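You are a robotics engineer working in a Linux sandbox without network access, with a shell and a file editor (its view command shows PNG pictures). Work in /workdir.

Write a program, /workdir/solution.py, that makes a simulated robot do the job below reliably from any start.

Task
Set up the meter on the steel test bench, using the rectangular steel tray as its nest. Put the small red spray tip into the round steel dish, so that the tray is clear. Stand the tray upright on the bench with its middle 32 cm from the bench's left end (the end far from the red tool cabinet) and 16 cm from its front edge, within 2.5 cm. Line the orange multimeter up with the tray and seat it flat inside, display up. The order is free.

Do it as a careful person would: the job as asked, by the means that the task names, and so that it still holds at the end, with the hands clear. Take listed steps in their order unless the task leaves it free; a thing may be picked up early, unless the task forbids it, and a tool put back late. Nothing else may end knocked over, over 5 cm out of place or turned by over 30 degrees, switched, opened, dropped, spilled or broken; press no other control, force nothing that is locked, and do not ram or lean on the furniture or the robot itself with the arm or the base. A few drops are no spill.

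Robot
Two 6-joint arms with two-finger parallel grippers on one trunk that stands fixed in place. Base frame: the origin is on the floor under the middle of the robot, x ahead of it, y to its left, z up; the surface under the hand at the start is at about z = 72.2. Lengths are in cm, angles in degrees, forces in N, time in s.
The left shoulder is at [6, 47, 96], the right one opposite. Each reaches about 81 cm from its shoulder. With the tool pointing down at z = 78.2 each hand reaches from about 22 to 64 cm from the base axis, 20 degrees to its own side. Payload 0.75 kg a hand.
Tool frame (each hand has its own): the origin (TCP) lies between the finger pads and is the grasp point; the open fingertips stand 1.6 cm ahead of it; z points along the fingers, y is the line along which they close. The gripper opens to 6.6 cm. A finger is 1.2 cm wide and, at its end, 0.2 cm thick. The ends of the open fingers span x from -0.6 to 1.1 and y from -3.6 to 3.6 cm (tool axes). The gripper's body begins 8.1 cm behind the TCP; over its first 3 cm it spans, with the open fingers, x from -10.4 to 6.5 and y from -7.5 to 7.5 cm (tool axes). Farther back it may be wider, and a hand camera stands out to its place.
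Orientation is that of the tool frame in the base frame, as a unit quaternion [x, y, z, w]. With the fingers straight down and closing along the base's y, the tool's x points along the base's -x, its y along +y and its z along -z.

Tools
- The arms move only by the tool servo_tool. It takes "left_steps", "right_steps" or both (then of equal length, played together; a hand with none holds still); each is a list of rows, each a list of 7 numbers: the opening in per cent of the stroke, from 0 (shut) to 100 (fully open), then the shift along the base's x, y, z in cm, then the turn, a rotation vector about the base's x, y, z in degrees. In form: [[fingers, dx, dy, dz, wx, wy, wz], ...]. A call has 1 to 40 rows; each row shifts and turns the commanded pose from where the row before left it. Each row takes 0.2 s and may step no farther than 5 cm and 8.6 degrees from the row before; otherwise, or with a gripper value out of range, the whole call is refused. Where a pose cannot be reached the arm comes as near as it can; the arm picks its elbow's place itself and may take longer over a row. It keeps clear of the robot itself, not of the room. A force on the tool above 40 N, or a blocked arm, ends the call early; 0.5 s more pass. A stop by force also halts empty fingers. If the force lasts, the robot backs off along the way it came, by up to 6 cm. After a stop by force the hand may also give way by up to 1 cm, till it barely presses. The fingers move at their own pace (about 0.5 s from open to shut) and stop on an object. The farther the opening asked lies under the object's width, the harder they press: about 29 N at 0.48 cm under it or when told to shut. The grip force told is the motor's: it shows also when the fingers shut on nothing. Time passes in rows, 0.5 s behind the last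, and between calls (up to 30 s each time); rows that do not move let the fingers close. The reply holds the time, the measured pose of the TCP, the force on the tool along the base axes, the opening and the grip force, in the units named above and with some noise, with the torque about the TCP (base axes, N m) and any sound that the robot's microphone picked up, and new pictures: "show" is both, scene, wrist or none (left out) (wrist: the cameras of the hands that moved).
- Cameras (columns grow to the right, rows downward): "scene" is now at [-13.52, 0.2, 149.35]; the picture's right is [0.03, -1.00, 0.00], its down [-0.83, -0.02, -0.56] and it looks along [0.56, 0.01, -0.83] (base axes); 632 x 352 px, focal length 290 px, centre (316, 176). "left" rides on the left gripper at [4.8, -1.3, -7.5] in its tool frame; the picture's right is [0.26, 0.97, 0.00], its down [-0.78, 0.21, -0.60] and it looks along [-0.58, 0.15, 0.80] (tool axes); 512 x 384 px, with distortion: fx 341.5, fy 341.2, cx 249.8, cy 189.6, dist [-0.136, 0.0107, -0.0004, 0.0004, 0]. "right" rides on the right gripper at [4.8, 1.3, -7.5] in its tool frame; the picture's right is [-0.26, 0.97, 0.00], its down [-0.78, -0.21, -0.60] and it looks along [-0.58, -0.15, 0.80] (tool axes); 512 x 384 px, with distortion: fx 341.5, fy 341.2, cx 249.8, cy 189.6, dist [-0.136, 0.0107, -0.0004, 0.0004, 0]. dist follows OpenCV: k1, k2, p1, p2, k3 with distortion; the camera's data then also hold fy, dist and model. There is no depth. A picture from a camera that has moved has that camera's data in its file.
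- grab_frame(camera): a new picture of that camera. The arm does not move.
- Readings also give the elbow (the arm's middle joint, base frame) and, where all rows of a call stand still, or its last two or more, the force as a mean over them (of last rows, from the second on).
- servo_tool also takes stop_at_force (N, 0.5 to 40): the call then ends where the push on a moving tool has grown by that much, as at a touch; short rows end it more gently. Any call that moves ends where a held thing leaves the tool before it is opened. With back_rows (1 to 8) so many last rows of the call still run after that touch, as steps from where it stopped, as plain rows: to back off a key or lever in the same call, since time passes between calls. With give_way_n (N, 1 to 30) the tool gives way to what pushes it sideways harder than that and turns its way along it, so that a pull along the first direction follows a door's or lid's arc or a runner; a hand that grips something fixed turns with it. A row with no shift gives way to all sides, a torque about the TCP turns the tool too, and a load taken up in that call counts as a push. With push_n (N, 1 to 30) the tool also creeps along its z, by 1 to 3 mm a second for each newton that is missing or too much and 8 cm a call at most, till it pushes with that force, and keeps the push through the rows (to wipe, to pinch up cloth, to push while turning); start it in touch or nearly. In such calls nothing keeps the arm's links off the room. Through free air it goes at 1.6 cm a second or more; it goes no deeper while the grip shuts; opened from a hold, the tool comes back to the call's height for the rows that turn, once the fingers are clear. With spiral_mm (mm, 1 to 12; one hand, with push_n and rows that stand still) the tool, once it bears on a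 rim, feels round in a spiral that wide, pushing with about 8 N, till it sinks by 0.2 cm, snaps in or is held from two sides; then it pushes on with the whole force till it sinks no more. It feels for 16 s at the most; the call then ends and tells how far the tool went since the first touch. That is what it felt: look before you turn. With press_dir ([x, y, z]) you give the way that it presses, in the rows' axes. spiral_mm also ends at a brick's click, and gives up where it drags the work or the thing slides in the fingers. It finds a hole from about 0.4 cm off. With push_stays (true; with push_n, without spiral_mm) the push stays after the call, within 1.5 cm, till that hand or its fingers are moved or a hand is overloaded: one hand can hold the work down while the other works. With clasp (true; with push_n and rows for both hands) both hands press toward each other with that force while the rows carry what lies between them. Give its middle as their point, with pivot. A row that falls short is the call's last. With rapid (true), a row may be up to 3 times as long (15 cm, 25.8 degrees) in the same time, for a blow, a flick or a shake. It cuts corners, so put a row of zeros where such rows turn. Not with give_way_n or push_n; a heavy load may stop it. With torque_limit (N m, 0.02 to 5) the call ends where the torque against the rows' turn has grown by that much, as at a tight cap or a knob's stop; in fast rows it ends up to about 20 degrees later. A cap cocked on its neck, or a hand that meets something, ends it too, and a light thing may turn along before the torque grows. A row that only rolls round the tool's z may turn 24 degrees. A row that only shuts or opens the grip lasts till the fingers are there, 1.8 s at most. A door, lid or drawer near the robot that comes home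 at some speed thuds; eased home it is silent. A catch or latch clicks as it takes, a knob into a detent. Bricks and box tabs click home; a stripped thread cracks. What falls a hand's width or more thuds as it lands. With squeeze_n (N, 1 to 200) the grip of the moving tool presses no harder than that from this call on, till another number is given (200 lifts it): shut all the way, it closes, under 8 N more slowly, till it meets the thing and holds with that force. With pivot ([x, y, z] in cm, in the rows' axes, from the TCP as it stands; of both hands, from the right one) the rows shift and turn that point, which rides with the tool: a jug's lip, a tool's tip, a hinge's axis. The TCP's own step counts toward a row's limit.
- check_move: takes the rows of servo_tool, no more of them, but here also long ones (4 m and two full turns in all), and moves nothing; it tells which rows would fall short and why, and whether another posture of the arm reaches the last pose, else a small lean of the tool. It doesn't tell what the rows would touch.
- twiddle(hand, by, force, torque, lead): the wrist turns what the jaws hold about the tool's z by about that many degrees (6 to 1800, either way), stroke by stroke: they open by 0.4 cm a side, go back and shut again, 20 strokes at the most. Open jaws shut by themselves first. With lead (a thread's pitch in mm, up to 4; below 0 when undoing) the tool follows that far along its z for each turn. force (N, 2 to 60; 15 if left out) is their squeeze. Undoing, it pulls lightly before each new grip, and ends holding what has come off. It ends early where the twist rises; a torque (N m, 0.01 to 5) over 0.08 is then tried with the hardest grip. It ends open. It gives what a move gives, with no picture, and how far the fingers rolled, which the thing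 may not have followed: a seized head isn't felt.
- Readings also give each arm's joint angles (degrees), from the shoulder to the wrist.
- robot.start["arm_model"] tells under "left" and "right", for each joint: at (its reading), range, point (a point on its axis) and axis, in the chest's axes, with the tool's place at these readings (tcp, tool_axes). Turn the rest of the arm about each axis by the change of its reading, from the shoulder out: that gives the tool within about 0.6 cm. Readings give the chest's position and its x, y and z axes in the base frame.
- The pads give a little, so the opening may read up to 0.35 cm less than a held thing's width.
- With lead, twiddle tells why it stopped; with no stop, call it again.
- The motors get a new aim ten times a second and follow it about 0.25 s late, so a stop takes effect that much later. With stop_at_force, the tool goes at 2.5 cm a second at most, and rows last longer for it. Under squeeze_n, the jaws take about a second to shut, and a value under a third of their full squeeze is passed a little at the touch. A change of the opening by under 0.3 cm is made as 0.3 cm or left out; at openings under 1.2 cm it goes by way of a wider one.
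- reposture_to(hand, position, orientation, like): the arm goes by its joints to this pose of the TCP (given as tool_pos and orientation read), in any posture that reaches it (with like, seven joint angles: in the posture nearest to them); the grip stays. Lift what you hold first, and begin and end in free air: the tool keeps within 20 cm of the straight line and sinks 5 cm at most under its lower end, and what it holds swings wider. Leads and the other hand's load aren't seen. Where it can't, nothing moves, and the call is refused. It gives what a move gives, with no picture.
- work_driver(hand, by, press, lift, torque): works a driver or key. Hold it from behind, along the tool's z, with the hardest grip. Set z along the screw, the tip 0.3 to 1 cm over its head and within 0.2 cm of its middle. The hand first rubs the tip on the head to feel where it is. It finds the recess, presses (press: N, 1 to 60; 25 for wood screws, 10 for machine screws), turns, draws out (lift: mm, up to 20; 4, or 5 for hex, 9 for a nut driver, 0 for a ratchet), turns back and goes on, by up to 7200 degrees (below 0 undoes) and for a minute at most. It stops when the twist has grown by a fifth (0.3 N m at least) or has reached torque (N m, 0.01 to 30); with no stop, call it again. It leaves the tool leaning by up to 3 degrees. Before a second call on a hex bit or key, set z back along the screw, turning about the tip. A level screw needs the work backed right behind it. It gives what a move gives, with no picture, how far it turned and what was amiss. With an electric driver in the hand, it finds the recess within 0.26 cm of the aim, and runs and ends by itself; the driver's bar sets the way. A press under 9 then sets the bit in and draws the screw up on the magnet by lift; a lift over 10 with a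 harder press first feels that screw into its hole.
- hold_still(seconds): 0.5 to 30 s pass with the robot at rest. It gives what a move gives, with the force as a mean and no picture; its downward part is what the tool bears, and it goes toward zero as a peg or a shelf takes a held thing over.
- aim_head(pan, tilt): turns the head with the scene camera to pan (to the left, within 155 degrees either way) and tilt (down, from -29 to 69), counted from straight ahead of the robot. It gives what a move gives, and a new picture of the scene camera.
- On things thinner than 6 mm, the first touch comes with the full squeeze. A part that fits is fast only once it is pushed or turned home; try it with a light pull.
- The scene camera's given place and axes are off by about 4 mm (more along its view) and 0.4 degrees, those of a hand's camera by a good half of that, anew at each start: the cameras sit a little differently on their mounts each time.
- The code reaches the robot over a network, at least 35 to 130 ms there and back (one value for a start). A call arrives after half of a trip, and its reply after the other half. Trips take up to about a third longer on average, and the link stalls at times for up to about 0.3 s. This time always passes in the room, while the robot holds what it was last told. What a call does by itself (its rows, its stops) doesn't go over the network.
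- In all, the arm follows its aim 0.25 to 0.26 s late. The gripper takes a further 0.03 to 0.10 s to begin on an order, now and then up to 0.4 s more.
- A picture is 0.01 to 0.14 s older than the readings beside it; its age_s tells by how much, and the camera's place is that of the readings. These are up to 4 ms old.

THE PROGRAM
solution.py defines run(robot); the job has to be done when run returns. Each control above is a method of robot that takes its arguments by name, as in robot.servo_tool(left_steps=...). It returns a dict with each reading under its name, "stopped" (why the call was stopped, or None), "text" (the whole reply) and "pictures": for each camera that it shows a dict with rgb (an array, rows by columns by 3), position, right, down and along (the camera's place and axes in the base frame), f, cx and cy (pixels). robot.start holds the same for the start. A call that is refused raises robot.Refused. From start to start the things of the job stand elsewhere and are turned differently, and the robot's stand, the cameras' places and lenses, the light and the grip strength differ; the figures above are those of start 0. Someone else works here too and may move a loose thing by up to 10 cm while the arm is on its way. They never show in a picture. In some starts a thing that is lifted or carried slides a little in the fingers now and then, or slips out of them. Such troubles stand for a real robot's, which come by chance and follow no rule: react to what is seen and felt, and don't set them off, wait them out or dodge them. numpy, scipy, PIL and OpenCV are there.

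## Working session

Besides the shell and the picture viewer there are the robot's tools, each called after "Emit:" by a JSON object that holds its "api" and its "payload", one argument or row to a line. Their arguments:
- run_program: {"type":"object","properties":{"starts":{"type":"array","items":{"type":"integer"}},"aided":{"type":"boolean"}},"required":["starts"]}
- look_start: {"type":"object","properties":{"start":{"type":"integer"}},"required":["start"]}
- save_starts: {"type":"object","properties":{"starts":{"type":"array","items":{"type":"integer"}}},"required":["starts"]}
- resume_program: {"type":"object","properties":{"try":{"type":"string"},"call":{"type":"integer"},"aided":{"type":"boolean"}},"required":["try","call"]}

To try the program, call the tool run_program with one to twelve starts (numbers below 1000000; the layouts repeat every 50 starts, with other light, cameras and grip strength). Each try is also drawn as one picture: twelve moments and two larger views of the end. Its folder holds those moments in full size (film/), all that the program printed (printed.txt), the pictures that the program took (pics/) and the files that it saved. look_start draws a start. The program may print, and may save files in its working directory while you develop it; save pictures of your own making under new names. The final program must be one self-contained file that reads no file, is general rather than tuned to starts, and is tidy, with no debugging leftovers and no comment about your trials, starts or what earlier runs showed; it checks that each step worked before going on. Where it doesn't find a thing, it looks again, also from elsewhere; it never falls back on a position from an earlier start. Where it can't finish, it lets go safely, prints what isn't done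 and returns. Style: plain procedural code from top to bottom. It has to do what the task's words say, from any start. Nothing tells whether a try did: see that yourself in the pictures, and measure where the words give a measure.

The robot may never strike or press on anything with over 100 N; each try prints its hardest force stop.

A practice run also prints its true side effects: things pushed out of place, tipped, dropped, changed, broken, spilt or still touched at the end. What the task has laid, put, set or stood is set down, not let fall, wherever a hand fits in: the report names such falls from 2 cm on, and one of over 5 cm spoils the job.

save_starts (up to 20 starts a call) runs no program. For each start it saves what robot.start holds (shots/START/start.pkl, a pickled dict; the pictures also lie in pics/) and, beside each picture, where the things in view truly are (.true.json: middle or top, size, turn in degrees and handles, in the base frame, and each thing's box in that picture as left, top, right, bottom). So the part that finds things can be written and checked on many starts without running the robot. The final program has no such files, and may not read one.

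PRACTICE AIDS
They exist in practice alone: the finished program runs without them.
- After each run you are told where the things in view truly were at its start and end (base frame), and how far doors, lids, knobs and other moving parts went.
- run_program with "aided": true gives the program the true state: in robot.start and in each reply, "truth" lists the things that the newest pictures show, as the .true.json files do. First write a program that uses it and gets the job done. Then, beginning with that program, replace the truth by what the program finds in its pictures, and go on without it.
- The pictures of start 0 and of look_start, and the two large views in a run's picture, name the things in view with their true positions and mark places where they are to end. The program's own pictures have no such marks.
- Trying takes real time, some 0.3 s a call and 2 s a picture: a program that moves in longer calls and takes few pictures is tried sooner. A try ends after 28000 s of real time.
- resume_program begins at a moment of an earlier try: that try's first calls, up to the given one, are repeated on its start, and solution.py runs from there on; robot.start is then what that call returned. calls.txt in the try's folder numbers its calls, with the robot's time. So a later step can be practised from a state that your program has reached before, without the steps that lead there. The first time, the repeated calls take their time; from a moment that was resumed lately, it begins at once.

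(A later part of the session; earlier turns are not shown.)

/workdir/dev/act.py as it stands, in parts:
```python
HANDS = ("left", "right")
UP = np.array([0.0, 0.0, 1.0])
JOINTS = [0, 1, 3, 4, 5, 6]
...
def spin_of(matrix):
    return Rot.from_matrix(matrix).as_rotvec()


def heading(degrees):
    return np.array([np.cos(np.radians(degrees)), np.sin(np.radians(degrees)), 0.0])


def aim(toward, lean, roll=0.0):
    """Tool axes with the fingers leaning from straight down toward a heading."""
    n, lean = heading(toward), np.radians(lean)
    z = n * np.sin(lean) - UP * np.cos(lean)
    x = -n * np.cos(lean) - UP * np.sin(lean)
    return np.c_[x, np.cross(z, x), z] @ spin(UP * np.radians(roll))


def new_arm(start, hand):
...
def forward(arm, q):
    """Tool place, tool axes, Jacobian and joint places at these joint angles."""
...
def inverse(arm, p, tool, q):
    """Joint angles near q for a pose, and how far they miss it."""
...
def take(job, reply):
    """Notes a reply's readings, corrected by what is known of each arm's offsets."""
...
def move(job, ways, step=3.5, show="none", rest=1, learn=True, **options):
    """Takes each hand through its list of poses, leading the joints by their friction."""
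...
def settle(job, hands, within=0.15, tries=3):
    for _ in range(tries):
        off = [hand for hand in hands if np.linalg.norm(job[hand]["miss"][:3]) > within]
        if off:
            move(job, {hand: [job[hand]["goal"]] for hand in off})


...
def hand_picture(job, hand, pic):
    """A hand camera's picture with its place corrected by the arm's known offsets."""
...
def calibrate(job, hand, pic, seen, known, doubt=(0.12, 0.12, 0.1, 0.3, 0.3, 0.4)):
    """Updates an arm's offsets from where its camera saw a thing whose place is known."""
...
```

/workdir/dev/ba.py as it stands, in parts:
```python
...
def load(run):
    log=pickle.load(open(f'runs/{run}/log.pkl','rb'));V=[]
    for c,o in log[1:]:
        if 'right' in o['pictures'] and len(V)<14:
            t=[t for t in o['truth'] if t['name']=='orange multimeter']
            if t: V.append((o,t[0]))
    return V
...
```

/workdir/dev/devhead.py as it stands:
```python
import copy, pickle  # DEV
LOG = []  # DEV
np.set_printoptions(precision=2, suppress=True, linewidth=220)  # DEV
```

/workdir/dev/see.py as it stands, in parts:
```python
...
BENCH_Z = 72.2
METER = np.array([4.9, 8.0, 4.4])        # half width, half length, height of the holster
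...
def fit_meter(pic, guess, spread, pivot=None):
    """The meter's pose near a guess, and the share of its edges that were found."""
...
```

```bash
cd /workdir; cat > dev/ex5.py <<'E'

def truth(job,name='orange multimeter'):
    for e in LOG[::-1]:
        for t in e['reply'].get('truth',[]):
            if t['name']==name: return t
def tpose(job,name='orange multimeter'):
    t=truth(job,name); return np.array([*t['centre'][:2],BENCH_Z,t['yaw'],0,0])
STIFF=np.array([150,115,280,50,150,30.])
def side(m,hand):
    yaw=m[3]; want=-1 if hand=='left' else 1
    return yaw if heading(yaw)[1]*want>0 else yaw+180
def contact(roll,w):
    return np.array([-0.35,0,1.7]) if roll==0 else np.array([0.2,-np.sign(roll)*w/2,1.6])
def clasp_pose(m,hand,lean,z,gap,roll=0,w=6.6):
    yaw=side(m,hand); n=heading(yaw)
    R=aim(yaw,lean,roll)
    return (m[:3]-n*(METER[0]+gap)+UP*z-R@contact(roll,w),R)
def status(job,tag,C):
    t=truth(job)
    print(tag,'meter',t['centre'],t['yaw'],t['tilt'],'t',job['reply']['time'])
    for h in HANDS:
        a=job[h]; qc,_=inverse(arm=a,p=a['command'][0],tool=a['command'][1],q=a['q'])
        print('    ',h,'tip',a['p']+a['R']@C[h],'cmd-read',a['command'][0]-a['read'][0],'dq',np.degrees(qc-a['q']),'F',a['force'],'w',a['width'])
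def look(job,h):
    pic=hand_picture(job,h,job['reply']['pictures'][h]); g=tpose(job)
    v,q=fit_meter(pic,g,[1.2,1.2,.8,3,2.5,2.5],pic['pivot'])
    print('look',h,'q',round(q,2),calibrate(job,h,pic,v,g) if q>.55 else None)
def set_load(arm,c,F):
    p,R,J,pts=forward(arm,arm['q'])
    arm['load']=np.cross(J[3:].T,p+R@c-pts)@F/100/STIFF
def run(robot):
    job={'robot':robot}
    for h in HANDS: job[h]=new_arm(robot.start,h)
    take(job,robot.start)
    try: test(job)
    finally: pickle.dump(LOG,open('log.pkl','wb'))
def test(job):
    robot=job['robot']
    take(job,robot.aim_head(pan=0,tilt=57))
    for lean,w,zc,rl,force in ((45,5.5,2.2,90,18),(38,5.0,2.9,90,18),(55,4.8,2.2,90,18)):
        m=tpose(job)
        roll={'left':rl,'right':rl}
        C={h:contact(roll[h],w) for h in HANDS}
        for h in HANDS: job[h]['grip']=100
        for l,z,gap in ((20,16,7),(38,9,6)):
            move(job,{h:[clasp_pose(m,h,l,z,gap)] for h in HANDS},show='wrist')
            for h in HANDS: look(job,h)
        m=tpose(job)
        for h in HANDS: job[h]['grip']=w/6.6*100
        P=lambda z,gap:{h:[clasp_pose(m,h,lean,z,gap,roll[h],w)] for h in HANDS}
        move(job,P(9,5),show='both')
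        move(job,P(zc+1.5,1.5),show='both'); print([job[h]['miss'] for h in HANDS]); print([np.degrees(job[h]['q']) for h in HANDS])
        move(job,P(zc,1.0),step=1); print([job[h]['miss'] for h in HANDS])
        settle(job,HANDS); print([job[h]['miss'] for h in HANDS])
        for f in (0,force/2,force):
            for h in HANDS: set_load(job[h],C[h],heading(side(m,h))*f)
            move(job,P(zc,0),step=1,learn=False,show='both' if f==force else 'scene'); status(job,f'lean {lean} force {f}',C)
        for dz in (0.7,1.5,2.5,4):
            for h in HANDS: set_load(job[h],C[h],heading(side(m,h))*force+UP*2.5)
            move(job,P(zc+dz,0),step=1,learn=False,show='both' if dz==4 else 'scene'); status(job,f'lift {dz}',C)
            for h in HANDS: job[h]['bias'][2]+=0.6*job[h]['miss'][2]
            up=truth(job)['centre'][2]-75.0
            if dz-up>1.8: break
        if up>1:
            take(job,robot.hold_still(seconds=5)); move(job,P(zc+dz,0),step=1,learn=False,show='scene'); status(job,'held',C)
            for d in (dz-up+1,dz-up):
                move(job,P(zc+d,0),step=1,learn=False,show='scene'); status(job,f'lower {d}',C)
                for h in HANDS: job[h]['bias'][2]+=0.6*job[h]['miss'][2]
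            dz=d
        for h in HANDS: job[h]['load']=0
        move(job,P(zc+dz+.3,1.5),step=1.5,show='scene'); status(job,'open',C)
        move(job,P(10,5),show='scene')
E
cat dev/see.py dev/devhead.py dev/act.py dev/ex5.py > solution.py
cat > dev/chk.py <<'E'
import pickle
exec(open('solution.py').read())
s=pickle.load(open('shots/25/start.pkl','rb'))
m=np.array([30.4,-5.3,72.2,84,0,0])
for h in HANDS:
    a=new_arm(s,h)
    q0=np.radians(s[h+'_joint angles'])[JOINTS]
    q=q0
    for l,z,gap in ((20,16,7),(38,9,6)): q,e=inverse(a,*clasp_pose(m,h,l,z,gap),q)
    for roll in (90,-90):
        q1=q
        for r in np.linspace(0,roll,7)[1:]: q1,e=inverse(a,*clasp_pose(m,h,45,2.2,0,r,5.5),q1)
        print(h,roll,np.degrees(q1),e,clasp_pose(m,h,45,2.2,0,roll,5.5))
E
python3 dev/chk.py
```

```text
left 90 [  52.63   40.68  100.09   84.03   29.15 -175.  ] 11.17173059121003 (array([30.63, -1.21, 77.48]), array([[ 0.99, -0.07, -0.07],
       [-0.1 , -0.7 , -0.7 ],
       [-0.  ,  0.71, -0.71]]))
left -90 [ 52.21  41.03  99.46  83.42  29.55 -26.63] 0.0007899998500056676 (array([31.03, -1.26, 77.48]), array([[-0.99,  0.07, -0.07],
       [ 0.1 ,  0.7 , -0.7 ],
       [-0.  , -0.71, -0.71]]))
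right 90 [ 46.09  30.33 125.15 116.16  29.   -58.2 ] 0.0008751597395642066 (array([30.17, -9.39, 77.48]), array([[-0.99,  0.07,  0.07],
       [ 0.1 ,  0.7 ,  0.7 ],
       [-0.  ,  0.71, -0.71]]))
right -90 [  46.66   30.04  125.54  116.82   28.63 -175.  ] 22.139699251287574 (array([29.77, -9.34, 77.48]), array([[ 0.99, -0.07,  0.07],
       [-0.1 , -0.7 ,  0.7 ],
       [-0.  , -0.71, -0.71]]))
```

```bash
cd /workdir; sed -i "s/roll={'left':rl,'right':rl}/roll={'left':-rl,'right':rl}/" dev/ex5.py; cat dev/see.py dev/devhead.py dev/act.py dev/ex5.py > solution.py
```

```text
(no output)
```

Emit:
{"api": "run_program", "payload": {
  "starts": [25],
  "aided": true
}}

```text
start 25: the program ran to its end; ended at 85 s after 48 calls; force stops 3, the hardest at 40 N; side effects: none; picture: runs/008_start25/film.png
truly, at the start (base frame, cm): red spray tip middle [37.0, 26.1, 74.0], turned -90.0 degrees; parts dish top [58.3, 9.9, 73.6], turned 7.0 degrees; steel drip tray middle [37.0, 26.1, 73.9], turned -90.0 degrees; the steel test bench top [42.0, 15.0, 72.2], turned -90.0 degrees; orange multimeter middle [30.4, -5.3, 75.0], turned 84.0 degrees; drip tray top [37.0, 26.1, 72.6], turned -90.0 degrees; steel parts dish middle [58.3, 9.9, 74.3], turned 7.0 degrees; black spray gun middle [50.3, -19.5, 73.8], turned -80.0 degrees; black filter housing middle [67.0, -14.2, 76.6], turned -90.0 degrees; brass hose union middle [41.0, -35.2, 73.7], turned -110.0 degrees; brass hose nipple middle [27.0, -36.2, 73.9], turned -50.0 degrees
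truly, at the end (base frame, cm): red spray tip middle [37.0, 26.1, 74.0], turned -90.0 degrees; parts dish top [58.3, 9.9, 73.6], turned 7.0 degrees; steel drip tray middle [37.0, 26.1, 73.9], turned -90.0 degrees; the steel test bench top [42.0, 15.0, 72.2], turned -90.0 degrees; orange multimeter middle [30.5, -6.3, 75.0], turned 86.0 degrees; drip tray top [37.0, 26.1, 72.6], turned -90.0 degrees; brass hose nipple middle [27.0, -36.2, 73.9], turned -50.0 degrees; brass hose union middle [41.0, -35.2, 73.7], turned -110.0 degrees; black spray gun middle [50.3, -19.5, 73.8], turned -80.0 degrees; steel parts dish middle [58.3, 9.9, 74.3], turned 7.0 degrees; black filter housing middle [67.0, -14.2, 76.6], turned -90.0 degrees; motor shaft middle [32.8, -59.4, 83.5], turned to 0.0 degrees (shut 0.0, open 360.0)
truly, parts that move: motor shaft turns from 0 (shut) to 360 (open) degrees: 0 at the start, 0 to 0 on the way, 0 at the end
5 ] F [  4.9  13.8 -18.1] w 4.82
     right tip [ 29.72 -10.98  75.41] cmd-read [-0.06  1.24  2.08] dq [ 1.07 -2.07 -0.37  0.59  1.4  -0.59] F [  3.9 -13.2 -14.5] w 4.97
lift 1.5 meter [30.1, -5.9, 76.2] 86.0 4 t 68.4
     left tip [30.3  -1.48 75.22] cmd-read [-0.83 -1.94  4.78] dq [ 1.67 -4.69 -0.02  0.28  0.99  1.02] F [ 11.1   4.5 -23.1] w 4.84
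     right tip [ 29.85 -10.98  75.99] cmd-read [-0.22  1.22  2.08] dq [ 1.08 -2.18 -0.36 -0.21  1.09  0.37] F [  7.3 -14.  -16.4] w 4.99
lift 2.5 meter [30.1, -5.9, 77.0] 86.0 4 t 69.7
     left tip [30.27 -1.43 76.07] cmd-read [-0.88 -1.92  5.31] dq [ 1.79 -5.35  0.12  0.25  0.89  1.03] F [ 17.3   1.5 -27.3] w 4.84
     right tip [ 29.75 -10.96  76.86] cmd-read [-0.21  1.16  2.14] dq [ 1.09 -2.27 -0.26  0.31  1.08 -0.13] F [  5.9 -12.5 -17.7] w 5.02
lift 4 meter [30.0, -5.9, 78.6] 86.0 3 t 71.2
     left tip [30.22 -1.43 77.66] cmd-read [-0.99 -1.83  5.67] dq [ 1.76 -5.81  0.2   0.44  0.86  0.43] F [ 18.8  -2.2 -30.2] w 4.82
     right tip [ 29.72 -10.98  78.4 ] cmd-read [-0.24  1.13  2.09] dq [ 1.19 -2.29 -0.25  0.36  0.79  0.08] F [  5.4 -11.3 -17.3] w 4.99
held meter [30.0, -5.9, 78.9] 87.0 3 t 77.9
     left tip [30.09 -1.38 77.97] cmd-read [-0.87 -1.88  5.8 ] dq [ 1.78 -5.92 -0.12  0.19  0.8   0.48] F [ 17.3   0.5 -30.7] w 4.77
     right tip [ 29.67 -10.96  78.69] cmd-read [-0.18  1.11  1.81] dq [ 0.99 -1.68 -0.35  0.56  1.29 -0.33] F [  3.5 -13.8 -13.3] w 4.97
lower 1.4000000000000057 meter [30.2, -6.6, 77.7] 85.0 18 t 79.8
     left tip [30.57 -2.02 78.67] cmd-read [-1.38 -1.19  1.  ] dq [ 1.79 -0.69 -0.27  0.78  0.65  0.5 ] F [-1.7 25.3  8. ] w 4.75
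     right tip [ 29.74 -11.23  75.98] cmd-read [-0.12  1.48  1.06] dq [ 1.24 -0.06 -1.35  0.67  1.61 -0.51] F [ -9.  -28.    5.7] w 4.99
STOP stopped in row 5 (right hand): the held thing left the tool; the commanded pose is now the measured one
lower 0.4000000000000057 meter [30.5, -6.5, 75.7] 86.0 8 t 81.9
     left tip [30.75 -1.84 75.64] cmd-read [0. 0. 0.] dq [ 0.    0.07 -0.02  0.05  0.06 -0.1 ] F [ 2.   1.4 -0.5] w 4.62
     right tip [ 30.02 -11.42  74.73] cmd-read [0. 0. 0.] dq [ 0.09  0.04 -0.07  0.12  0.04 -0.05] F [ 1.9 -1.2  1.5] w 4.84
open meter [30.5, -6.3, 75.0] 86.0 0 t 83.1
     left tip [30.    0.23 74.59] cmd-read [ 0.39 -0.02  0.92] dq [-0.38 -1.02  0.2   0.09  0.36 -0.34] F [  7.8 -10.3 -10.5] w 4.91
     right tip [ 29.06 -13.06  74.45] cmd-read [ 0.31 -0.02  0.68] dq [-0.4  -0.82  0.17 -0.02  0.57 -0.51] F [  5.8   6.  -11.5] w 4.8
```

```bash
cd /workdir; cat runs/008_start25/printed.txt
```

```text
look left q 0.83 [-0.26 -0.11 -0.07  1.63 -4.52 -5.51]
look right q 0.91 [-0.12 -0.31  0.35  0.61 -0.04 -2.03]
look left q 0.76 [ 0.15  0.14 -0.01  0.38 -0.27  0.02]
look right q 0.81 [-0.15  0.07 -0.11 -0.44  0.32  0.21]
[array([ 0.13, -0.2 , -0.04, -0.01,  0.01, -0.01]), array([ 0.04,  0.11,  0.01, -0.  ,  0.  ,  0.01])]
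[array([ 49.4,  37.4, 103. ,  85.9,  31.2, -23.6]), array([ 44.4,  27.4, 127.6, 114.6,  30.2, -59.4])]
[array([-0.08, -0.05,  0.01, -0.01, -0.  , -0.01]), array([ 0.04,  0.02, -0.03,  0.  ,  0.  ,  0.  ])]
[array([-0.08, -0.05,  0.01, -0.01, -0.  , -0.01]), array([ 0.04,  0.02, -0.03,  0.  ,  0.  ,  0.  ])]
lean 45 force 0 meter [30.4, -5.2, 75.0] 84.0 0 t 14.8
     left tip [30.94 -0.18 74.38] cmd-read [ 0.19 -0.84 -0.01] dq [ 0.13  1.23 -2.21 -0.93  0.82  0.75] F [-8.8 17.3 11.6] w 5.52
     right tip [ 29.92 -10.51  74.28] cmd-read [ 0.25  0.66 -0.8 ] dq [ 0.35  2.11 -2.17 -1.19 -0.19  0.88] F [-10.1 -16.9  11.6] w 5.52
lean 45 force 9.0 meter [30.5, -5.2, 75.0] 84.0 0 t 15.8
     left tip [31.04 -0.25 74.41] cmd-read [-0.44 -1.77  0.96] dq [ 1.16  0.63 -2.59  0.04  1.15  0.24] F [-6.7 28.3 10.6] w 5.65
     right tip [ 30.04 -10.45  74.31] cmd-read [0.16 1.55 0.16] dq [ 1.02  1.27 -2.62 -0.4   0.53  0.35] F [ -9.5 -25.9   9.7] w 5.65
STOP stopped in row 2 (left hand): the force on the tool passed its limit at 40 N (the readings are from after the stop); the commanded pose is now the measured one
lean 45 force 18 meter [30.8, -5.2, 75.0] 84.0 0 t 17.0
     left tip [31.28 -0.24 74.41] cmd-read [0. 0. 0.] dq [ 0.04  0.01 -0.02  0.    0.   -0.04] F [ 3.8 -1.6 -0.9] w 5.54
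     right tip [ 30.23 -10.5   74.34] cmd-read [0. 0. 0.] dq [ 0.04 -0.01 -0.04 -0.17 -0.02  0.25] F [ 0.1 -1.4  0.3] w 5.54
lift 0.7 meter [31.2, -5.3, 75.2] 83.0 2 t 18.8
     left tip [31.71 -0.43 74.92] cmd-read [-1.4  -3.1   4.23] dq [ 2.81 -2.92 -2.01  1.41  1.02  0.76] F [-2.2 33.4 -7.4] w 5.83
     right tip [ 30.53 -10.4   74.39] cmd-read [-0.02  2.77  3.36] dq [ 1.9  -2.53 -2.08  0.5   1.61  0.65] F [ -3.3 -33.5  -5.8] w 5.87
lift 1.5 meter [31.2, -5.7, 75.9] 81.0 8 t 20.0
     left tip [31.88 -0.71 76.15] cmd-read [-1.75 -2.61  3.62] dq [ 2.95 -2.9  -1.04  1.52  0.49  0.42] F [  9.4  21.2 -10.5] w 5.79
     right tip [ 30.42 -10.61  74.64] cmd-read [-0.2   2.75  4.24] dq [ 2.02 -4.04 -1.33  0.39  1.68  0.56] F [  4.9 -21.2 -22.4] w 5.87
lift 2.5 meter [31.1, -5.8, 76.6] 81.0 7 t 21.5
     left tip [31.82 -0.86 76.74] cmd-read [-1.76 -2.39  3.8 ] dq [ 2.87 -3.41 -0.36  2.1   0.07 -0.03] F [ 12.7  13.8 -13.4] w 5.79
     right tip [ 30.23 -10.77  75.37] cmd-read [-0.13  2.86  5.32] dq [ 2.12 -5.68 -1.15  0.38  1.48  0.86] F [ 12.1 -13.2 -32.3] w 5.85
STOP stopped in row 5 (right hand): the force on the tool passed its limit at 40 N (the readings are from after the stop); the commanded pose is now the measured one
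lift 4 meter [31.1, -5.9, 75.0] 81.0 0 t 23.0
     left tip [31.78 -0.95 77.39] cmd-read [0. 0. 0.] dq [-0.03 -0.   -0.01 -0.14  0.02  0.13] F [ 0.9 -0.5  0.5] w 5.98
     right tip [ 29.99 -11.02  76.39] cmd-read [0. 0. 0.] dq [-0.02  0.01 -0.    0.24  0.02 -0.14] F [-4.3 -4.3  2.7] w 5.9
open meter [31.1, -5.8, 75.0] 81.0 0 t 24.2
     left tip [31.4   0.38 79.24] cmd-read [0.09 0.17 1.11] dq [-0.17 -1.67  0.73 -0.33 -0.15  0.11] F [  9.4 -12.8  -8. ] w 5.48
     right tip [ 29.95 -11.29  81.24] cmd-read [ 0.13 -0.11  0.92] dq [-0.38 -1.38  0.41  0.01  0.55 -0.38] F [ 9.2  9.4 -7.9] w 5.5
look left q 0.82 [ 0.04 -0.01 -0.03  0.03 -0.15 -0.56]
look right q 0.89 [-0.14  0.    0.01  0.13 -0.08 -0.79]
look left q 0.78 [ 0.09 -0.33 -0.25 -0.43  0.09 -0.59]
look right q 0.82 [-0.06  0.4  -0.31  0.38  0.08 -0.23]
[array([ 0.03, -0.15,  0.09, -0.  ,  0.01, -0.01]), array([-0.04, -0.02, -0.12, -0.  ,  0.01,  0.  ])]
[array([49.9, 38.4, 95.7, 62.3, 32.8, -1.7]), array([ 46.1,  24.4, 125.4,  97.4,  21.3, -38.8])]
[array([ 0.06, -0.02,  0.03, -0.01, -0.  , -0.01]), array([-0.09,  0.03,  0.04,  0.  ,  0.  ,  0.  ])]
[array([ 0.06, -0.02,  0.03, -0.01, -0.  , -0.01]), array([-0.09,  0.03,  0.04,  0.  ,  0.  ,  0.  ])]
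lean 38 force 0 meter [31.1, -5.7, 75.0] 81.0 0 t 38.9
     left tip [31.91 -1.02 75.11] cmd-read [-0.09 -0.02 -0.55] dq [ 0.11  0.85 -0.58 -0.9   0.23  0.6 ] F [-10.4  12.    5.5] w 4.97
     right tip [ 30.38 -10.69  75.03] cmd-read [ 0.    0.02 -0.2 ] dq [ 0.08  0.31 -0.13  0.35 -0.08 -0.1 ] F [-6.1 -9.4  5.9] w 5.02
lean 38 force 9.0 meter [31.1, -5.7, 75.0] 81.0 0 t 39.9
     left tip [31.91 -1.07 75.15] cmd-read [-0.83 -1.05  0.38] dq [ 1.27  0.26 -1.1  -0.01  0.3   0.79] F [-6.9 19.7  3.3] w 5.13
     right tip [ 30.42 -10.62  75.04] cmd-read [0.05 0.96 1.22] dq [ 0.62 -1.11 -0.64  0.33  0.39  0.38] F [ 0.  -9.8 -0.5] w 5.13
lean 38 force 18 meter [31.1, -5.7, 75.0] 81.0 0 t 40.9
     left tip [31.89 -1.15 75.23] cmd-read [-1.5  -2.04  1.26] dq [ 2.41 -0.26 -1.53  0.92  0.27  0.84] F [-3.4 27.7  4.3] w 5.28
     right tip [ 30.43 -10.58  75.06] cmd-read [0.12 1.91 2.63] dq [ 1.15 -2.43 -1.17  0.88  0.84  0.07] F [ -2.8 -17.5  -6.1] w 5.26
lift 0.7 meter [31.1, -5.6, 75.5] 82.0 5 t 42.0
     left tip [31.85 -0.99 75.35] cmd-read [-1.24 -2.54  3.87] dq [ 2.41 -3.08 -1.31  1.25  0.3   0.22] F [  5.1  15.5 -14.4] w 5.28
     right tip [ 30.46 -10.42  76.02] cmd-read [0.13 1.81 2.9 ] dq [ 1.14 -2.86 -0.94  1.45  0.74 -0.19] F [  1.9 -14.4 -11.7] w 5.26
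lift 1.5 meter [31.0, -5.4, 75.6] 82.0 1 t 43.7
     left tip [31.75 -0.84 75.76] cmd-read [-1.25 -2.51  4.41] dq [ 2.41 -3.85 -0.89  1.31  0.36  0.75] F [ 12.7   7.3 -17. ] w 5.3
     right tip [ 30.57 -10.32  76.83] cmd-read [0.01 1.65 2.7 ] dq [ 1.12 -2.65 -0.84  0.85  0.69  0.54] F [  3.7 -12.8 -10.9] w 5.26
lift 2.5 meter [30.6, -5.2, 76.0] 84.0 7 t 45.0
     left tip [31.14 -0.6  75.68] cmd-read [-0.77 -2.63  6.01] dq [ 2.11 -5.54 -0.96  0.91  0.38 -0.03] F [ 12.4   4.  -27.7] w 5.24
     right tip [ 30.43 -10.05  77.84] cmd-read [0.09 1.32 2.48] dq [ 0.81 -2.55 -0.77  0.17  0.62  1.18] F [  0.9 -10.4 -10.8] w 5.19
lift 4 meter [29.7, -6.4, 75.0] 86.0 0 t 46.7
     left tip [30.26 -1.6  78.13] cmd-read [ 0.2  -1.51  6.25] dq [ 0.74 -6.17 -0.4  -0.01  0.13  0.03] F [ 15.9 -12.8 -30.9] w 4.86
     right tip [30.62 -9.16 80.48] cmd-read [-0.09  0.37  1.13] dq [ 0.26 -1.33 -0.08 -0.68  0.44  1.09] F [ 4.2 -0.5 -6.7] w 4.93
STOP stopped in row 2 (left hand): the force on the tool passed its limit at 40 N (the readings are from after the stop) (hand on the other arm); the commanded pose is now the measured one
open meter [29.7, -6.4, 75.0] 86.0 0 t 47.7
     left tip [30.35 -1.37 78.74] cmd-read [0. 0. 0.] dq [ 0.03 -0.06  0.04 -0.15 -0.07  0.1 ] F [-8.  12.   4.9] w 4.99
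     right tip [30.58 -9.41 80.34] cmd-read [0. 0. 0.] dq [ 0.02  0.   -0.06 -0.03 -0.05 -0.01] F [-4.9 -5.9  0.9] w 4.99
look left q 0.85 [-0.17  0.    0.07  0.11 -0.15  0.34]
look right q 0.83 [ 0.03 -0.09  0.05  0.18  0.    0.2 ]
look left q 0.73 [ 0.01 -0.19 -0.19 -0.24  0.04  0.07]
look right q 0.78 [ 0.01 -0.12  0.09 -0.38  0.07  0.16]
[array([-0.07, -0.14,  0.06, -0.  ,  0.01, -0.01]), array([ 0.01, -0.05,  0.18, -0.  , -0.  ,  0.02])]
[array([ 48.5,  39.3, 108.4, 112.1,  37.4, -48.5]), array([ 38.9,  31.1, 132.9, 123. ,  45.6, -75.4])]
[array([ 0.19,  0.04,  0.03,  0.01,  0.  , -0.  ]), array([ 0.06,  0.09, -0.05,  0.01,  0.  , -0.  ])]
[array([ 0.02,  0.06,  0.02, -0.  , -0.  ,  0.  ]), array([ 0.06,  0.09, -0.05,  0.01,  0.  , -0.  ])]
lean 55 force 0 meter [29.7, -6.2, 75.0] 86.0 0 t 63.5
     left tip [30.24 -1.46 74.35] cmd-read [-0.07  0.11 -0.13] dq [ 0.09 -0.08  0.18 -0.29 -0.53  0.27] F [-7.7 10.3  6.5] w 4.8
     right tip [ 29.48 -11.35  74.43] cmd-read [-0.05 -0.18 -0.67] dq [-0.18  1.1  -0.3   0.13  0.05 -0.1 ] F [-5.9 -9.1  7.3] w 4.8
lean 55 force 9.0 meter [29.7, -6.1, 75.0] 86.0 0 t 64.5
     left tip [30.   -1.61 74.35] cmd-read [-0.36 -0.64  1.16] dq [ 0.68 -1.16 -0.07 -0.03  0.05  0.07] F [-0.5 11.8  1.9] w 4.84
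     right tip [ 29.44 -11.17  74.5 ] cmd-read [0.03 0.45 0.09] dq [ 0.35  0.41 -0.65  0.32  0.53 -0.2 ] F [ -8.2 -13.8   7.3] w 4.88
lean 55 force 18 meter [29.8, -6.1, 75.0] 86.0 0 t 65.6
     left tip [30.   -1.64 74.38] cmd-read [-0.81 -1.51  2.43] dq [ 1.56 -2.18 -0.44  0.31  0.47  0.09] F [ 2.4 20.1 -2. ] w 4.91
     right tip [ 29.46 -11.15  74.5 ] cmd-read [-0.13  1.09  0.82] dq [ 1.07 -0.23 -0.85  0.51  0.98 -0.49] F [ -1.7 -22.7   4.6] w 4.93
lift 0.7 meter [30.0, -5.9, 75.6] 86.0 4 t 67.2
     left tip [30.21 -1.51 74.64] cmd-read [-0.65 -1.92  4.24] dq [ 1.58 -3.97 -0.35  0.45  1.02  0.5 ] F [  4.9  13.8 -18.1] w 4.82
     right tip [ 29.72 -10.98  75.41] cmd-read [-0.06  1.24  2.08] dq [ 1.07 -2.07 -0.37  0.59  1.4  -0.59] F [  3.9 -13.2 -14.5] w 4.97
lift 1.5 meter [30.1, -5.9, 76.2] 86.0 4 t 68.4
     left tip [30.3  -1.48 75.22] cmd-read [-0.83 -1.94  4.78] dq [ 1.67 -4.69 -0.02  0.28  0.99  1.02] F [ 11.1   4.5 -23.1] w 4.84
     right tip [ 29.85 -10.98  75.99] cmd-read [-0.22  1.22  2.08] dq [ 1.08 -2.18 -0.36 -0.21  1.09  0.37] F [  7.3 -14.  -16.4] w 4.99
lift 2.5 meter [30.1, -5.9, 77.0] 86.0 4 t 69.7
     left tip [30.27 -1.43 76.07] cmd-read [-0.88 -1.92  5.31] dq [ 1.79 -5.35  0.12  0.25  0.89  1.03] F [ 17.3   1.5 -27.3] w 4.84
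     right tip [ 29.75 -10.96  76.86] cmd-read [-0.21  1.16  2.14] dq [ 1.09 -2.27 -0.26  0.31  1.08 -0.13] F [  5.9 -12.5 -17.7] w 5.02
lift 4 meter [30.0, -5.9, 78.6] 86.0 3 t 71.2
     left tip [30.22 -1.43 77.66] cmd-read [-0.99 -1.83  5.67] dq [ 1.76 -5.81  0.2   0.44  0.86  0.43] F [ 18.8  -2.2 -30.2] w 4.82
     right tip [ 29.72 -10.98  78.4 ] cmd-read [-0.24  1.13  2.09] dq [ 1.19 -2.29 -0.25  0.36  0.79  0.08] F [  5.4 -11.3 -17.3] w 4.99
held meter [30.0, -5.9, 78.9] 87.0 3 t 77.9
     left tip [30.09 -1.38 77.97] cmd-read [-0.87 -1.88  5.8 ] dq [ 1.78 -5.92 -0.12  0.19  0.8   0.48] F [ 17.3   0.5 -30.7] w 4.77
     right tip [ 29.67 -10.96  78.69] cmd-read [-0.18  1.11  1.81] dq [ 0.99 -1.68 -0.35  0.56  1.29 -0.33] F [  3.5 -13.8 -13.3] w 4.97
lower 1.4000000000000057 meter [30.2, -6.6, 77.7] 85.0 18 t 79.8
     left tip [30.57 -2.02 78.67] cmd-read [-1.38 -1.19  1.  ] dq [ 1.79 -0.69 -0.27  0.78  0.65  0.5 ] F [-1.7 25.3  8. ] w 4.75
     right tip [ 29.74 -11.23  75.98] cmd-read [-0.12  1.48  1.06] dq [ 1.24 -0.06 -1.35  0.67  1.61 -0.51] F [ -9.  -28.    5.7] w 4.99
STOP stopped in row 5 (right hand): the held thing left the tool; the commanded pose is now the measured one
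lower 0.4000000000000057 meter [30.5, -6.5, 75.7] 86.0 8 t 81.9
     left tip [30.75 -1.84 75.64] cmd-read [0. 0. 0.] dq [ 0.    0.07 -0.02  0.05  0.06 -0.1 ] F [ 2.   1.4 -0.5] w 4.62
     right tip [ 30.02 -11.42  74.73] cmd-read [0. 0. 0.] dq [ 0.09  0.04 -0.07  0.12  0.04 -0.05] F [ 1.9 -1.2  1.5] w 4.84
open meter [30.5, -6.3, 75.0] 86.0 0 t 83.1
     left tip [30.    0.23 74.59] cmd-read [ 0.39 -0.02  0.92] dq [-0.38 -1.02  0.2   0.09  0.36 -0.34] F [  7.8 -10.3 -10.5] w 4.91
     right tip [ 29.06 -13.06  74.45] cmd-read [ 0.31 -0.02  0.68] dq [-0.4  -0.82  0.17 -0.02  0.57 -0.51] F [  5.8   6.  -11.5] w 4.8
```

View /workdir/runs/008_start25/film.png

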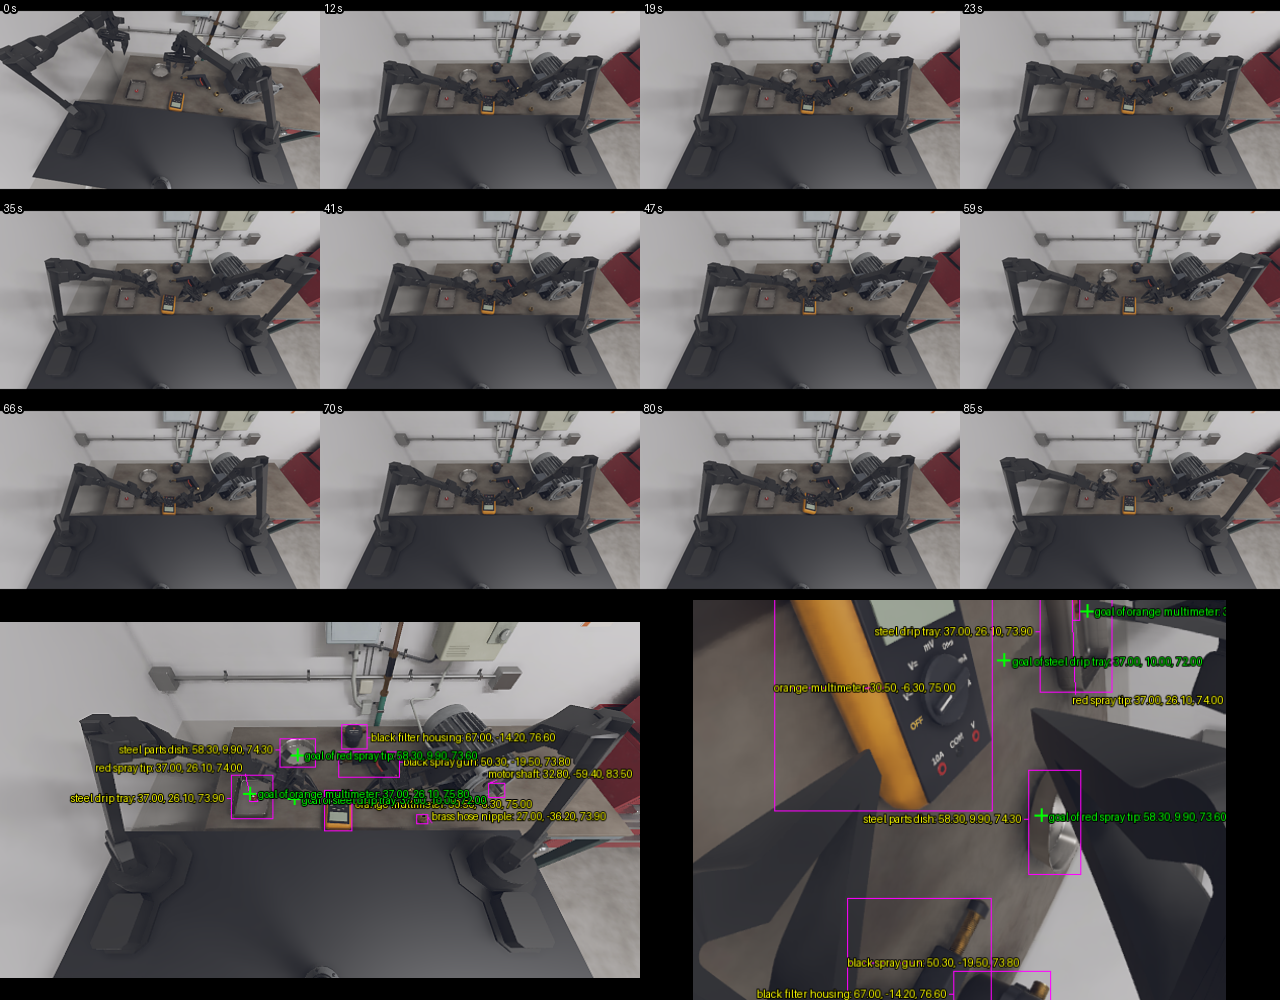

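```bash
cd /workdir; cat > dev/k5.py <<'E'
import sys,pickle; sys.path.insert(0,'dev')
exec(open('dev/see.py').read()); exec(open('dev/devhead.py').read()); exec(open('dev/act.py').read())
log=pickle.load(open(sys.argv[1]+'/log.pkl','rb'))
start=log[0]['reply']
for h in HANDS:
    arm=new_arm(start,h); qp=None; tp=None
    for i,e in enumerate(log[:int(sys.argv[2])]):
        r=e['reply'];a=e['arms'][h]
        if r['time']==tp: continue
        tp=r['time']
        q=a['q']; p,R,J,pts=forward(arm,q)
        rp=np.array(r[h+'_tool_pos']);rR=Rot.from_quat(r[h+'_orientation']).as_matrix()
        qr,_=inverse(arm,rp,rR,q); qc,_=inverse(arm,*a['command'],q)
        mv=np.zeros(6) if qp is None else np.degrees(q-qp); qp=q
        print(h[0],i,'mv',mv.round(1),'dq',np.degrees(qc-qr),'dp',a['command'][0]-rp,'dR',np.degrees(spin_of(a['command'][1]@rR.T)),'fk',np.linalg.norm(p-rp).round(2),'F',r[h+'_force'],'S' if r.get('stopped') else '')
print(log[2]['reply']['text'])
E
python3 dev/k5.py runs/008_start25 32; head -c 1500 runs/008_start25/calls.txt
```

```text
l 0 mv [0. 0. 0. 0. 0. 0.] dq [0. 0. 0. 0. 0. 0.] dp [0. 0. 0.] dR [0. 0. 0.] fk 0.02 F [-0.4, 0.3, -0.3] 
l 1 mv [0. 0. 0. 0. 0. 0.] dq [ 0.    0.   -0.02 -0.    0.02 -0.  ] dp [0.   0.   0.01] dR [0. 0. 0.] fk 0.02 F [1.0, -0.6, 1.8] 
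l 2 mv [ 24.3  17.9  13.   19.5 -42.7 -82.7] dq [ 0.63  0.61 -1.01 -0.94 -0.97  0.98] dp [ 0.31 -0.71  0.04] dR [-0.36 -1.27  0.12] fk 0.05 F [-8.8, 11.5, -0.1] 
l 5 mv [ -6.3   7.2  12.4  48.4 -16.9 -44.6] dq [ 0.29  0.46 -0.13 -0.49 -1.35  0.78] dp [ 0.22  0.02 -0.46] dR [ 0.81 -0.51  0.78] fk 0.05 F [2.4, -2.7, 5.9] 
l 8 mv [ 1.8  0.8 -2.4 10.3  0.  83.7] dq [ 0.01  0.19 -1.47 -1.    0.53  0.88] dp [ 0.35 -0.54  0.55] dR [-0.58 -0.4  -0.49] fk 0.05 F [-3.9, 6.3, -0.2] 
l 9 mv [ 3.3  9.9 -5.9  7.8 -2.2 -6.3] dq [-0.14  1.13 -2.11 -1.51  0.83  1.36] dp [ 0.39 -0.61 -0.03] dR [-0.39  0.15 -0.63] fk 0.05 F [-7.5, 10.5, 6.8] 
l 10 mv [ 0.3  3.1 -2.1  1.9  0.1 -1.5] dq [-0.07  1.06 -1.85 -0.84  1.16  0.37] dp [ 0.18 -0.63  0.01] dR [-0.77  0.08 -1.06] fk 0.05 F [-9.1, 10.1, 6.6] 
l 11 mv [ 0.7  0.8 -1.6 -0.9  0.   1.3] dq [ 0.19  1.22 -2.23 -0.94  0.76  0.69] dp [ 0.19 -0.84 -0.01] dR [-0.68 -0.12 -0.93] fk 0.04 F [-8.8, 17.3, 11.6] 
l 12 mv [ 0.   0.  -0.2 -0.2 -0.2  0.6] dq [ 1.16  0.6  -2.61  0.08  1.18  0.16] dp [-0.44 -1.77  0.96] dR [-2.1  -0.37 -1.76] fk 0.05 F [-6.7, 28.3, 10.6] 
l 13 mv [-0.2  0.1 -0.1  0.1 -0.1 -0.7] dq [ 2.36 -0.02 -3.16  0.66  1.5   1.11] dp [-1.22 -2.81  1.98] dR [-3.32  0.12 -2.13] fk 0.03 F [3.8, -1.6, -0.9] S
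l 14 mv [-0.4 -0.1 -1.1 -2.   0.8  2. ] dq [ 2.82 -2.92 -2.01  1.51  1.01  0.65] dp [-1.4  -3.1   4.23] dR [-4.84 -1.16 -1.98] fk 0.01 F [-2.2, 33.4, -7.4] 
l 15 mv [-0.1 -1.3 -0.3 -1.8  0.5  2.4] dq [ 2.94 -2.91 -1.    1.62  0.46  0.35] dp [-1.75 -2.61  3.62] dR [-3.89 -1.01 -1.87] fk 0.02 F [9.4, 21.2, -10.5] 
l 16 mv [ 0.1 -0.6 -0.5 -2.2  0.6  2.4] dq [ 2.89 -3.44 -0.35  2.11  0.09 -0.06] dp [-1.76 -2.39  3.8 ] dR [-3.92 -1.19 -1.51] fk 0.04 F [12.7, 13.8, -13.4] 
l 17 mv [ 0.1 -0.7 -0.4 -2.2  0.4  2.2] dq [ 2.8  -4.79  0.16  1.36  0.07  1.35] dp [-1.78 -2.2   4.72] dR [-4.14 -1.05 -1.06] fk 0.03 F [0.9, -0.5, 0.5] S
l 18 mv [-0.8 -4.2  3.8 -0.4  0.7  0.1] dq [-0.17 -1.68  0.7  -0.42 -0.03  0.22] dp [0.09 0.17 1.11] dR [-0.52 -0.73  0.04] fk 0.05 F [9.4, -12.8, -8.0] 
l 19 mv [-3.4 -8.4  7.1 -3.5  2.2  1.4] dq [-0.29 -1.45  0.85 -0.21  0.13 -0.22] dp [-0.02  0.35  0.77] dR [-0.37 -0.61 -0.09] fk 0.01 F [9.8, -11.1, -8.4] 
l 20 mv [  2.1  -2.4 -16.4 -51.   20.8 -44. ] dq [ 0.55 -2.79  2.36 -0.91 -3.41  0.47] dp [0.06 0.   1.12] dR [-1.67 -3.24  0.73] fk 0.02 F [-1.4, 1.2, -9.4] 
l 23 mv [ -5.    4.8  15.3  39.3 -19.2 -42.3] dq [ 0.44  0.12  2.19  2.94 -3.26 -2.51] dp [-0.14  0.4  -1.01] dR [ 0.46 -1.02  1.81] fk 0.05 F [2.6, -2.4, 4.8] 
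l 26 mv [ 4.   0.4 -3.8 -2.1 -3.3 97.1] dq [ 0.24  0.67 -0.32 -0.96 -0.3   1.28] dp [-0.05 -0.02 -0.55] dR [0.84 0.32 0.29] fk 0.05 F [-4.5, 6.0, 2.7] 
l 27 mv [ 3.1  9.5 -7.   1.4 -1.7  0.9] dq [ 0.23  0.77 -0.61 -0.9  -0.31  1.16] dp [ 0.01 -0.11 -0.52] dR [0.65 0.1  0.22] fk 0.04 F [-7.6, 10.5, 6.2] 
l 28 mv [ 0.6  2.5 -1.8  0.4 -0.4  0.1] dq [ 0.05  0.83 -0.54 -0.09 -0.14 -0.15] dp [ 0.06 -0.08 -0.52] dR [ 0.26 -0.07 -0.14] fk 0.09 F [-8.4, 10.6, 6.6] 
l 29 mv [ 0.7  1.1 -2.   0.1  0.1  0.5] dq [ 0.12  0.78 -0.53 -0.76  0.12  0.44] dp [-0.09 -0.02 -0.55] dR [ 0.58  0.1  -0.39] fk 0.07 F [-10.4, 12.0, 5.5] 
l 30 mv [ 0.   0.   0.   0.1  0.1 -0.1] dq [ 1.27  0.19 -1.05 -0.02  0.28  0.75] dp [-0.83 -1.05  0.38] dR [-0.59  0.16 -0.9 ] fk 0.04 F [-6.9, 19.7, 3.3] 
l 31 mv [ 0.   0.  -0.2  0.   0.1  0.1] dq [ 2.37 -0.29 -1.58  0.89  0.28  0.92] dp [-1.5  -2.04  1.26] dR [-1.79  0.19 -1.25] fk 0.08 F [-3.4, 27.7, 4.3] 
r 0 mv [0. 0. 0. 0. 0. 0.] dq [0. 0. 0. 0. 0. 0.] dp [0. 0. 0.] dR [0. 0. 0.] fk 0.04 F [-1.3, 1.0, -0.5] 
r 1 mv [0. 0. 0. 0. 0. 0.] dq [-0.02  0.09 -0.17  0.1   0.14 -0.  ] dp [-0.01  0.01  0.  ] dR [-0.    0.11 -0.  ] fk 0.05 F [-3.1, -4.1, -2.1] 
r 2 mv [ -13.   -39.1   82.4   20.9  -56.4 -110.4] dq [ 1.05 -0.42  1.09 -1.62 -3.12  1.68] dp [ 0.14  0.19 -0.2 ] dR [ 0.21 -2.4  -0.49] fk 0.06 F [8.8, 9.1, -1.7] 
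r 5 mv [ -4.9  12.1  13.   62.9 -16.6 -70. ] dq [ 0.82  1.99  0.44  6.48 -2.   -6.21] dp [ 0.1   0.02 -1.21] dR [-0.64 -1.05 -0.89] fk 0.05 F [1.0, 1.5, 5.0] 
r 8 mv [ 2.1  1.1 -1.6 18.7  1.8 74.9] dq [-0.02  1.65 -1.22 -0.46  0.1  -0.04] dp [ 0.3   0.3  -0.62] dR [-0.39  0.18  0.45] fk 0.04 F [-4.0, -4.1, 0.5] 
r 9 mv [  3.5  12.6  -6.3  12.1   1.3 -10.3] dq [ 0.06  1.93 -1.8  -1.61 -0.03  0.91] dp [ 0.22  0.43 -0.82] dR [-0.54  0.26  0.88] fk 0.02 F [-5.7, -6.9, 7.4] 
r 10 mv [ 0.6  3.1 -1.6  2.3  0.2 -2.4] dq [-0.07  2.04 -1.9  -1.65  0.18  0.78] dp [ 0.25  0.42 -0.86] dR [-0.36  0.24  0.96] fk 0.07 F [-5.7, -6.4, 8.0] 
r 11 mv [ 0.6  0.7 -1.7 -1.4 -0.6  1.9] dq [ 0.26  2.06 -2.19 -1.35 -0.06  0.97] dp [ 0.25  0.66 -0.8 ] dR [-0.29  0.18  0.78] fk 0.07 F [-10.1, -16.9, 11.6] 
r 12 mv [ 0.   0.1 -0.2 -0.3 -0.2  0.5] dq [ 0.96  1.28 -2.6  -0.65  0.57  0.48] dp [0.16 1.55 0.16] dR [ 1.29 -0.6   1.44] fk 0.05 F [-9.5, -25.9, 9.7] 
r 13 mv [-0.2  0.  -0.1  0.3 -0.1 -0.2] dq [ 1.84  0.62 -3.2  -0.01  1.27  0.25] dp [-0.04  2.57  1.16] dR [ 2.99 -1.24  2.19] fk 0.04 F [0.1, -1.4, 0.3] S
r 14 mv [ 0.  -0.1 -0.8 -2.3 -0.8  1.8] dq [ 1.85 -2.6  -2.02  0.35  1.68  0.74] dp [-0.02  2.77  3.36] dR [ 4.94 -2.01  1.76] fk 0.05 F [-3.3, -33.5, -5.8] 
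r 15 mv [-0.1 -0.7 -0.1 -3.1 -0.7  3.8] dq [ 2.02 -4.14 -1.32  0.36  1.61  0.59] dp [-0.2   2.75  4.24] dR [ 5.43 -2.65  2.04] fk 0.06 F [4.9, -21.2, -22.4] 
r 16 mv [-0.1 -1.4  0.  -5.  -0.5  5.5] dq [ 2.09 -5.66 -1.11  0.56  1.51  0.61] dp [-0.13  2.86  5.32] dR [ 6.27 -3.4   1.94] fk 0.03 F [12.1, -13.2, -32.3] 
r 17 mv [-0.2 -2.  -0.3 -8.5 -0.3  9.7] dq [ 2.33 -7.7  -0.91  0.92  0.94  0.14] dp [-0.05  2.99  6.75] dR [ 7.19 -5.02  2.  ] fk 0.04 F [-4.3, -4.3, 2.7] S
r 18 mv [-0.5 -8.7  2.9 -4.8  0.4  4.1] dq [-0.4  -1.43  0.46  0.1   0.46 -0.58] dp [ 0.13 -0.11  0.92] dR [ 0.97 -0.81  0.2 ] fk 0.05 F [9.2, 9.4, -7.9] 
r 19 mv [-4.5 -6.4  6.5 -2.1  2.9 -1.2] dq [-0.46 -1.32  0.62  0.    0.27 -0.61] dp [ 0.05 -0.27  0.65] dR [ 0.58 -0.83  0.11] fk 0.07 F [7.1, 8.7, -7.0] 
r 20 mv [  4.1  -9.3  -9.9 -70.6  11.9 -16.3] dq [ 0.32 -1.91  1.   -0.58 -1.87  0.58] dp [0.16 0.05 0.81] dR [ 1.32 -2.3  -0.4 ] fk 0.06 F [0.8, 1.6, -9.7] 
r 23 mv [ -5.6  10.5  14.5  69.8 -16.7 -75.2] dq [-0.02  0.42  1.24  4.78 -0.95 -4.48] dp [-0.05 -0.46 -0.56] dR [-0.26 -0.5  -1.15] fk 0.06 F [1.7, 1.2, 5.1] 
r 26 mv [  4.1   0.1  -5.   -5.5  -3.1 100.7] dq [-0.11  0.35 -0.35 -0.17 -0.08  0.12] dp [ 0.2   0.04 -0.1 ] dR [-0.11 -0.04 -0.12] fk 0.03 F [-5.4, -7.6, 2.5] 
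r 27 mv [  3.5  11.1  -6.4  14.   -1.3 -12.1] dq [-0.12  0.56 -0.34 -0.36 -0.08  0.26] dp [ 0.12 -0.04 -0.31] dR [-0.33  0.14 -0.05] fk 0.04 F [-6.8, -8.9, 4.9] 
r 28 mv [ 0.4  3.4 -1.4  3.8  0.  -3.8] dq [-0.09  0.47 -0.23 -0.17  0.25 -0.02] dp [-0.01  0.02 -0.23] dR [-0.04  0.22  0.2 ] fk 0.07 F [-6.4, -6.9, 5.9] 
r 29 mv [ 0.8  0.9 -2.  -2.3 -0.3  2.9] dq [ 0.03  0.36 -0.12  0.49 -0.01 -0.26] dp [ 0.    0.02 -0.2 ] dR [-0.04  0.16 -0.19] fk 0.03 F [-6.1, -9.4, 5.9] 
r 30 mv [ 0.1  0.   0.   0.6 -0.1 -0.5] dq [ 0.62 -1.12 -0.61  0.39  0.39  0.24] dp [0.05 0.96 1.22] dR [ 1.7  -0.66  0.3 ] fk 0.02 F [0.0, -9.8, -0.5] 
r 31 mv [ 0.1  0.  -0.1  0.  -0.1  0.3] dq [ 1.2  -2.42 -1.17  1.    0.81 -0.  ] dp [0.12 1.91 2.63] dR [ 3.58 -1.61  0.76] fk 0.03 F [-2.8, -17.5, -6.1] 
time: 5.4
left_tool_pos: [31.48, 7.97, 89.2]
left_orientation: [0.732, 0.66, -0.135, 0.104]
left_force: [-8.8, 11.5, -0.1]
left_torque: [0.32, 0.24, -0.15]
left_gripper_width: 6.6
left_grasp_force: 0.0
left_joint angles: [50.6, 19.5, 0.0, 98.9, 19.4, 50.3, -56.4]
left_elbow: [15.91, 34.91, 122.29]
right_tool_pos: [28.91, -18.35, 90.2]
right_orientation: [-0.659, 0.732, 0.129, 0.117]
right_force: [8.8, 9.1, -1.7]
right_torque: [-0.16, 0.3, 0.14]
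right_gripper_width: 6.6
right_grasp_force: 0.1
right_joint angles: [43.7, 1.6, 0.0, 122.5, 20.9, 43.7, -54.0]
right_elbow: [10.92, -42.29, 125.8]
left joints allow a turn about the tool's z of: [110.0, -230.0]
right joints allow a turn about the tool's z of: [230.0, -120.0]
chest position: [-0.01, -0.01, 96.01]
chest axes: [[1.0, 0.0, 0.0], [0.0, 1.0, 0.0], [0.0, 0.0, 1.0]]
head pan, tilt: [0.0, 57.1]
1 1.2 s aim_head
2 5.4 s servo_tool
3 7.2 s servo_tool
4 11.0 s servo_tool
5 12.3 s servo_tool
6 13.6 s servo_tool
7 14.8 s servo_tool
8 15.8 s servo_tool
9 17.0 s servo_tool
10 18.8 s servo_tool
11 20.0 s servo_tool
12 21.5 s servo_tool
13 23.0 s servo_tool
14 24.2 s servo_tool
15 25.5 s servo_tool
16 29.4 s servo_tool
17 31.1 s servo_tool
18 35.1 s servo_tool
19 36.4 s servo_tool
20 37.6 s servo_tool
21 38.9 s servo_tool
22 39.9 s servo_tool
23 40.9 s servo_tool
24 42.0 s servo_tool
25 43.7 s servo_tool
26 45.0 s servo_tool
27 46.7 s servo_tool
28 47.7 s servo_tool
29 49.1 s servo_tool
30 53.2 s servo_tool
31 54.8 s servo_tool
32 58.7 s servo_tool
33 60.0 s servo_tool
34 61.2 s servo_tool
35 62.3 s servo_tool
36 63.5 s servo_tool
37 64.5 s servo_tool
38 65.6 s servo_tool
39 67.2 s servo_tool
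40 68.4 s servo_tool
41 69.7 s servo_tool
42 71.2 s servo_tool
43 76.8 s hold_still
44 77.9 s servo_tool
45 79.8 s servo_tool
46 81.9 s servo_tool
47 83.1 s servo_tool
48 84.6 s servo_tool
```

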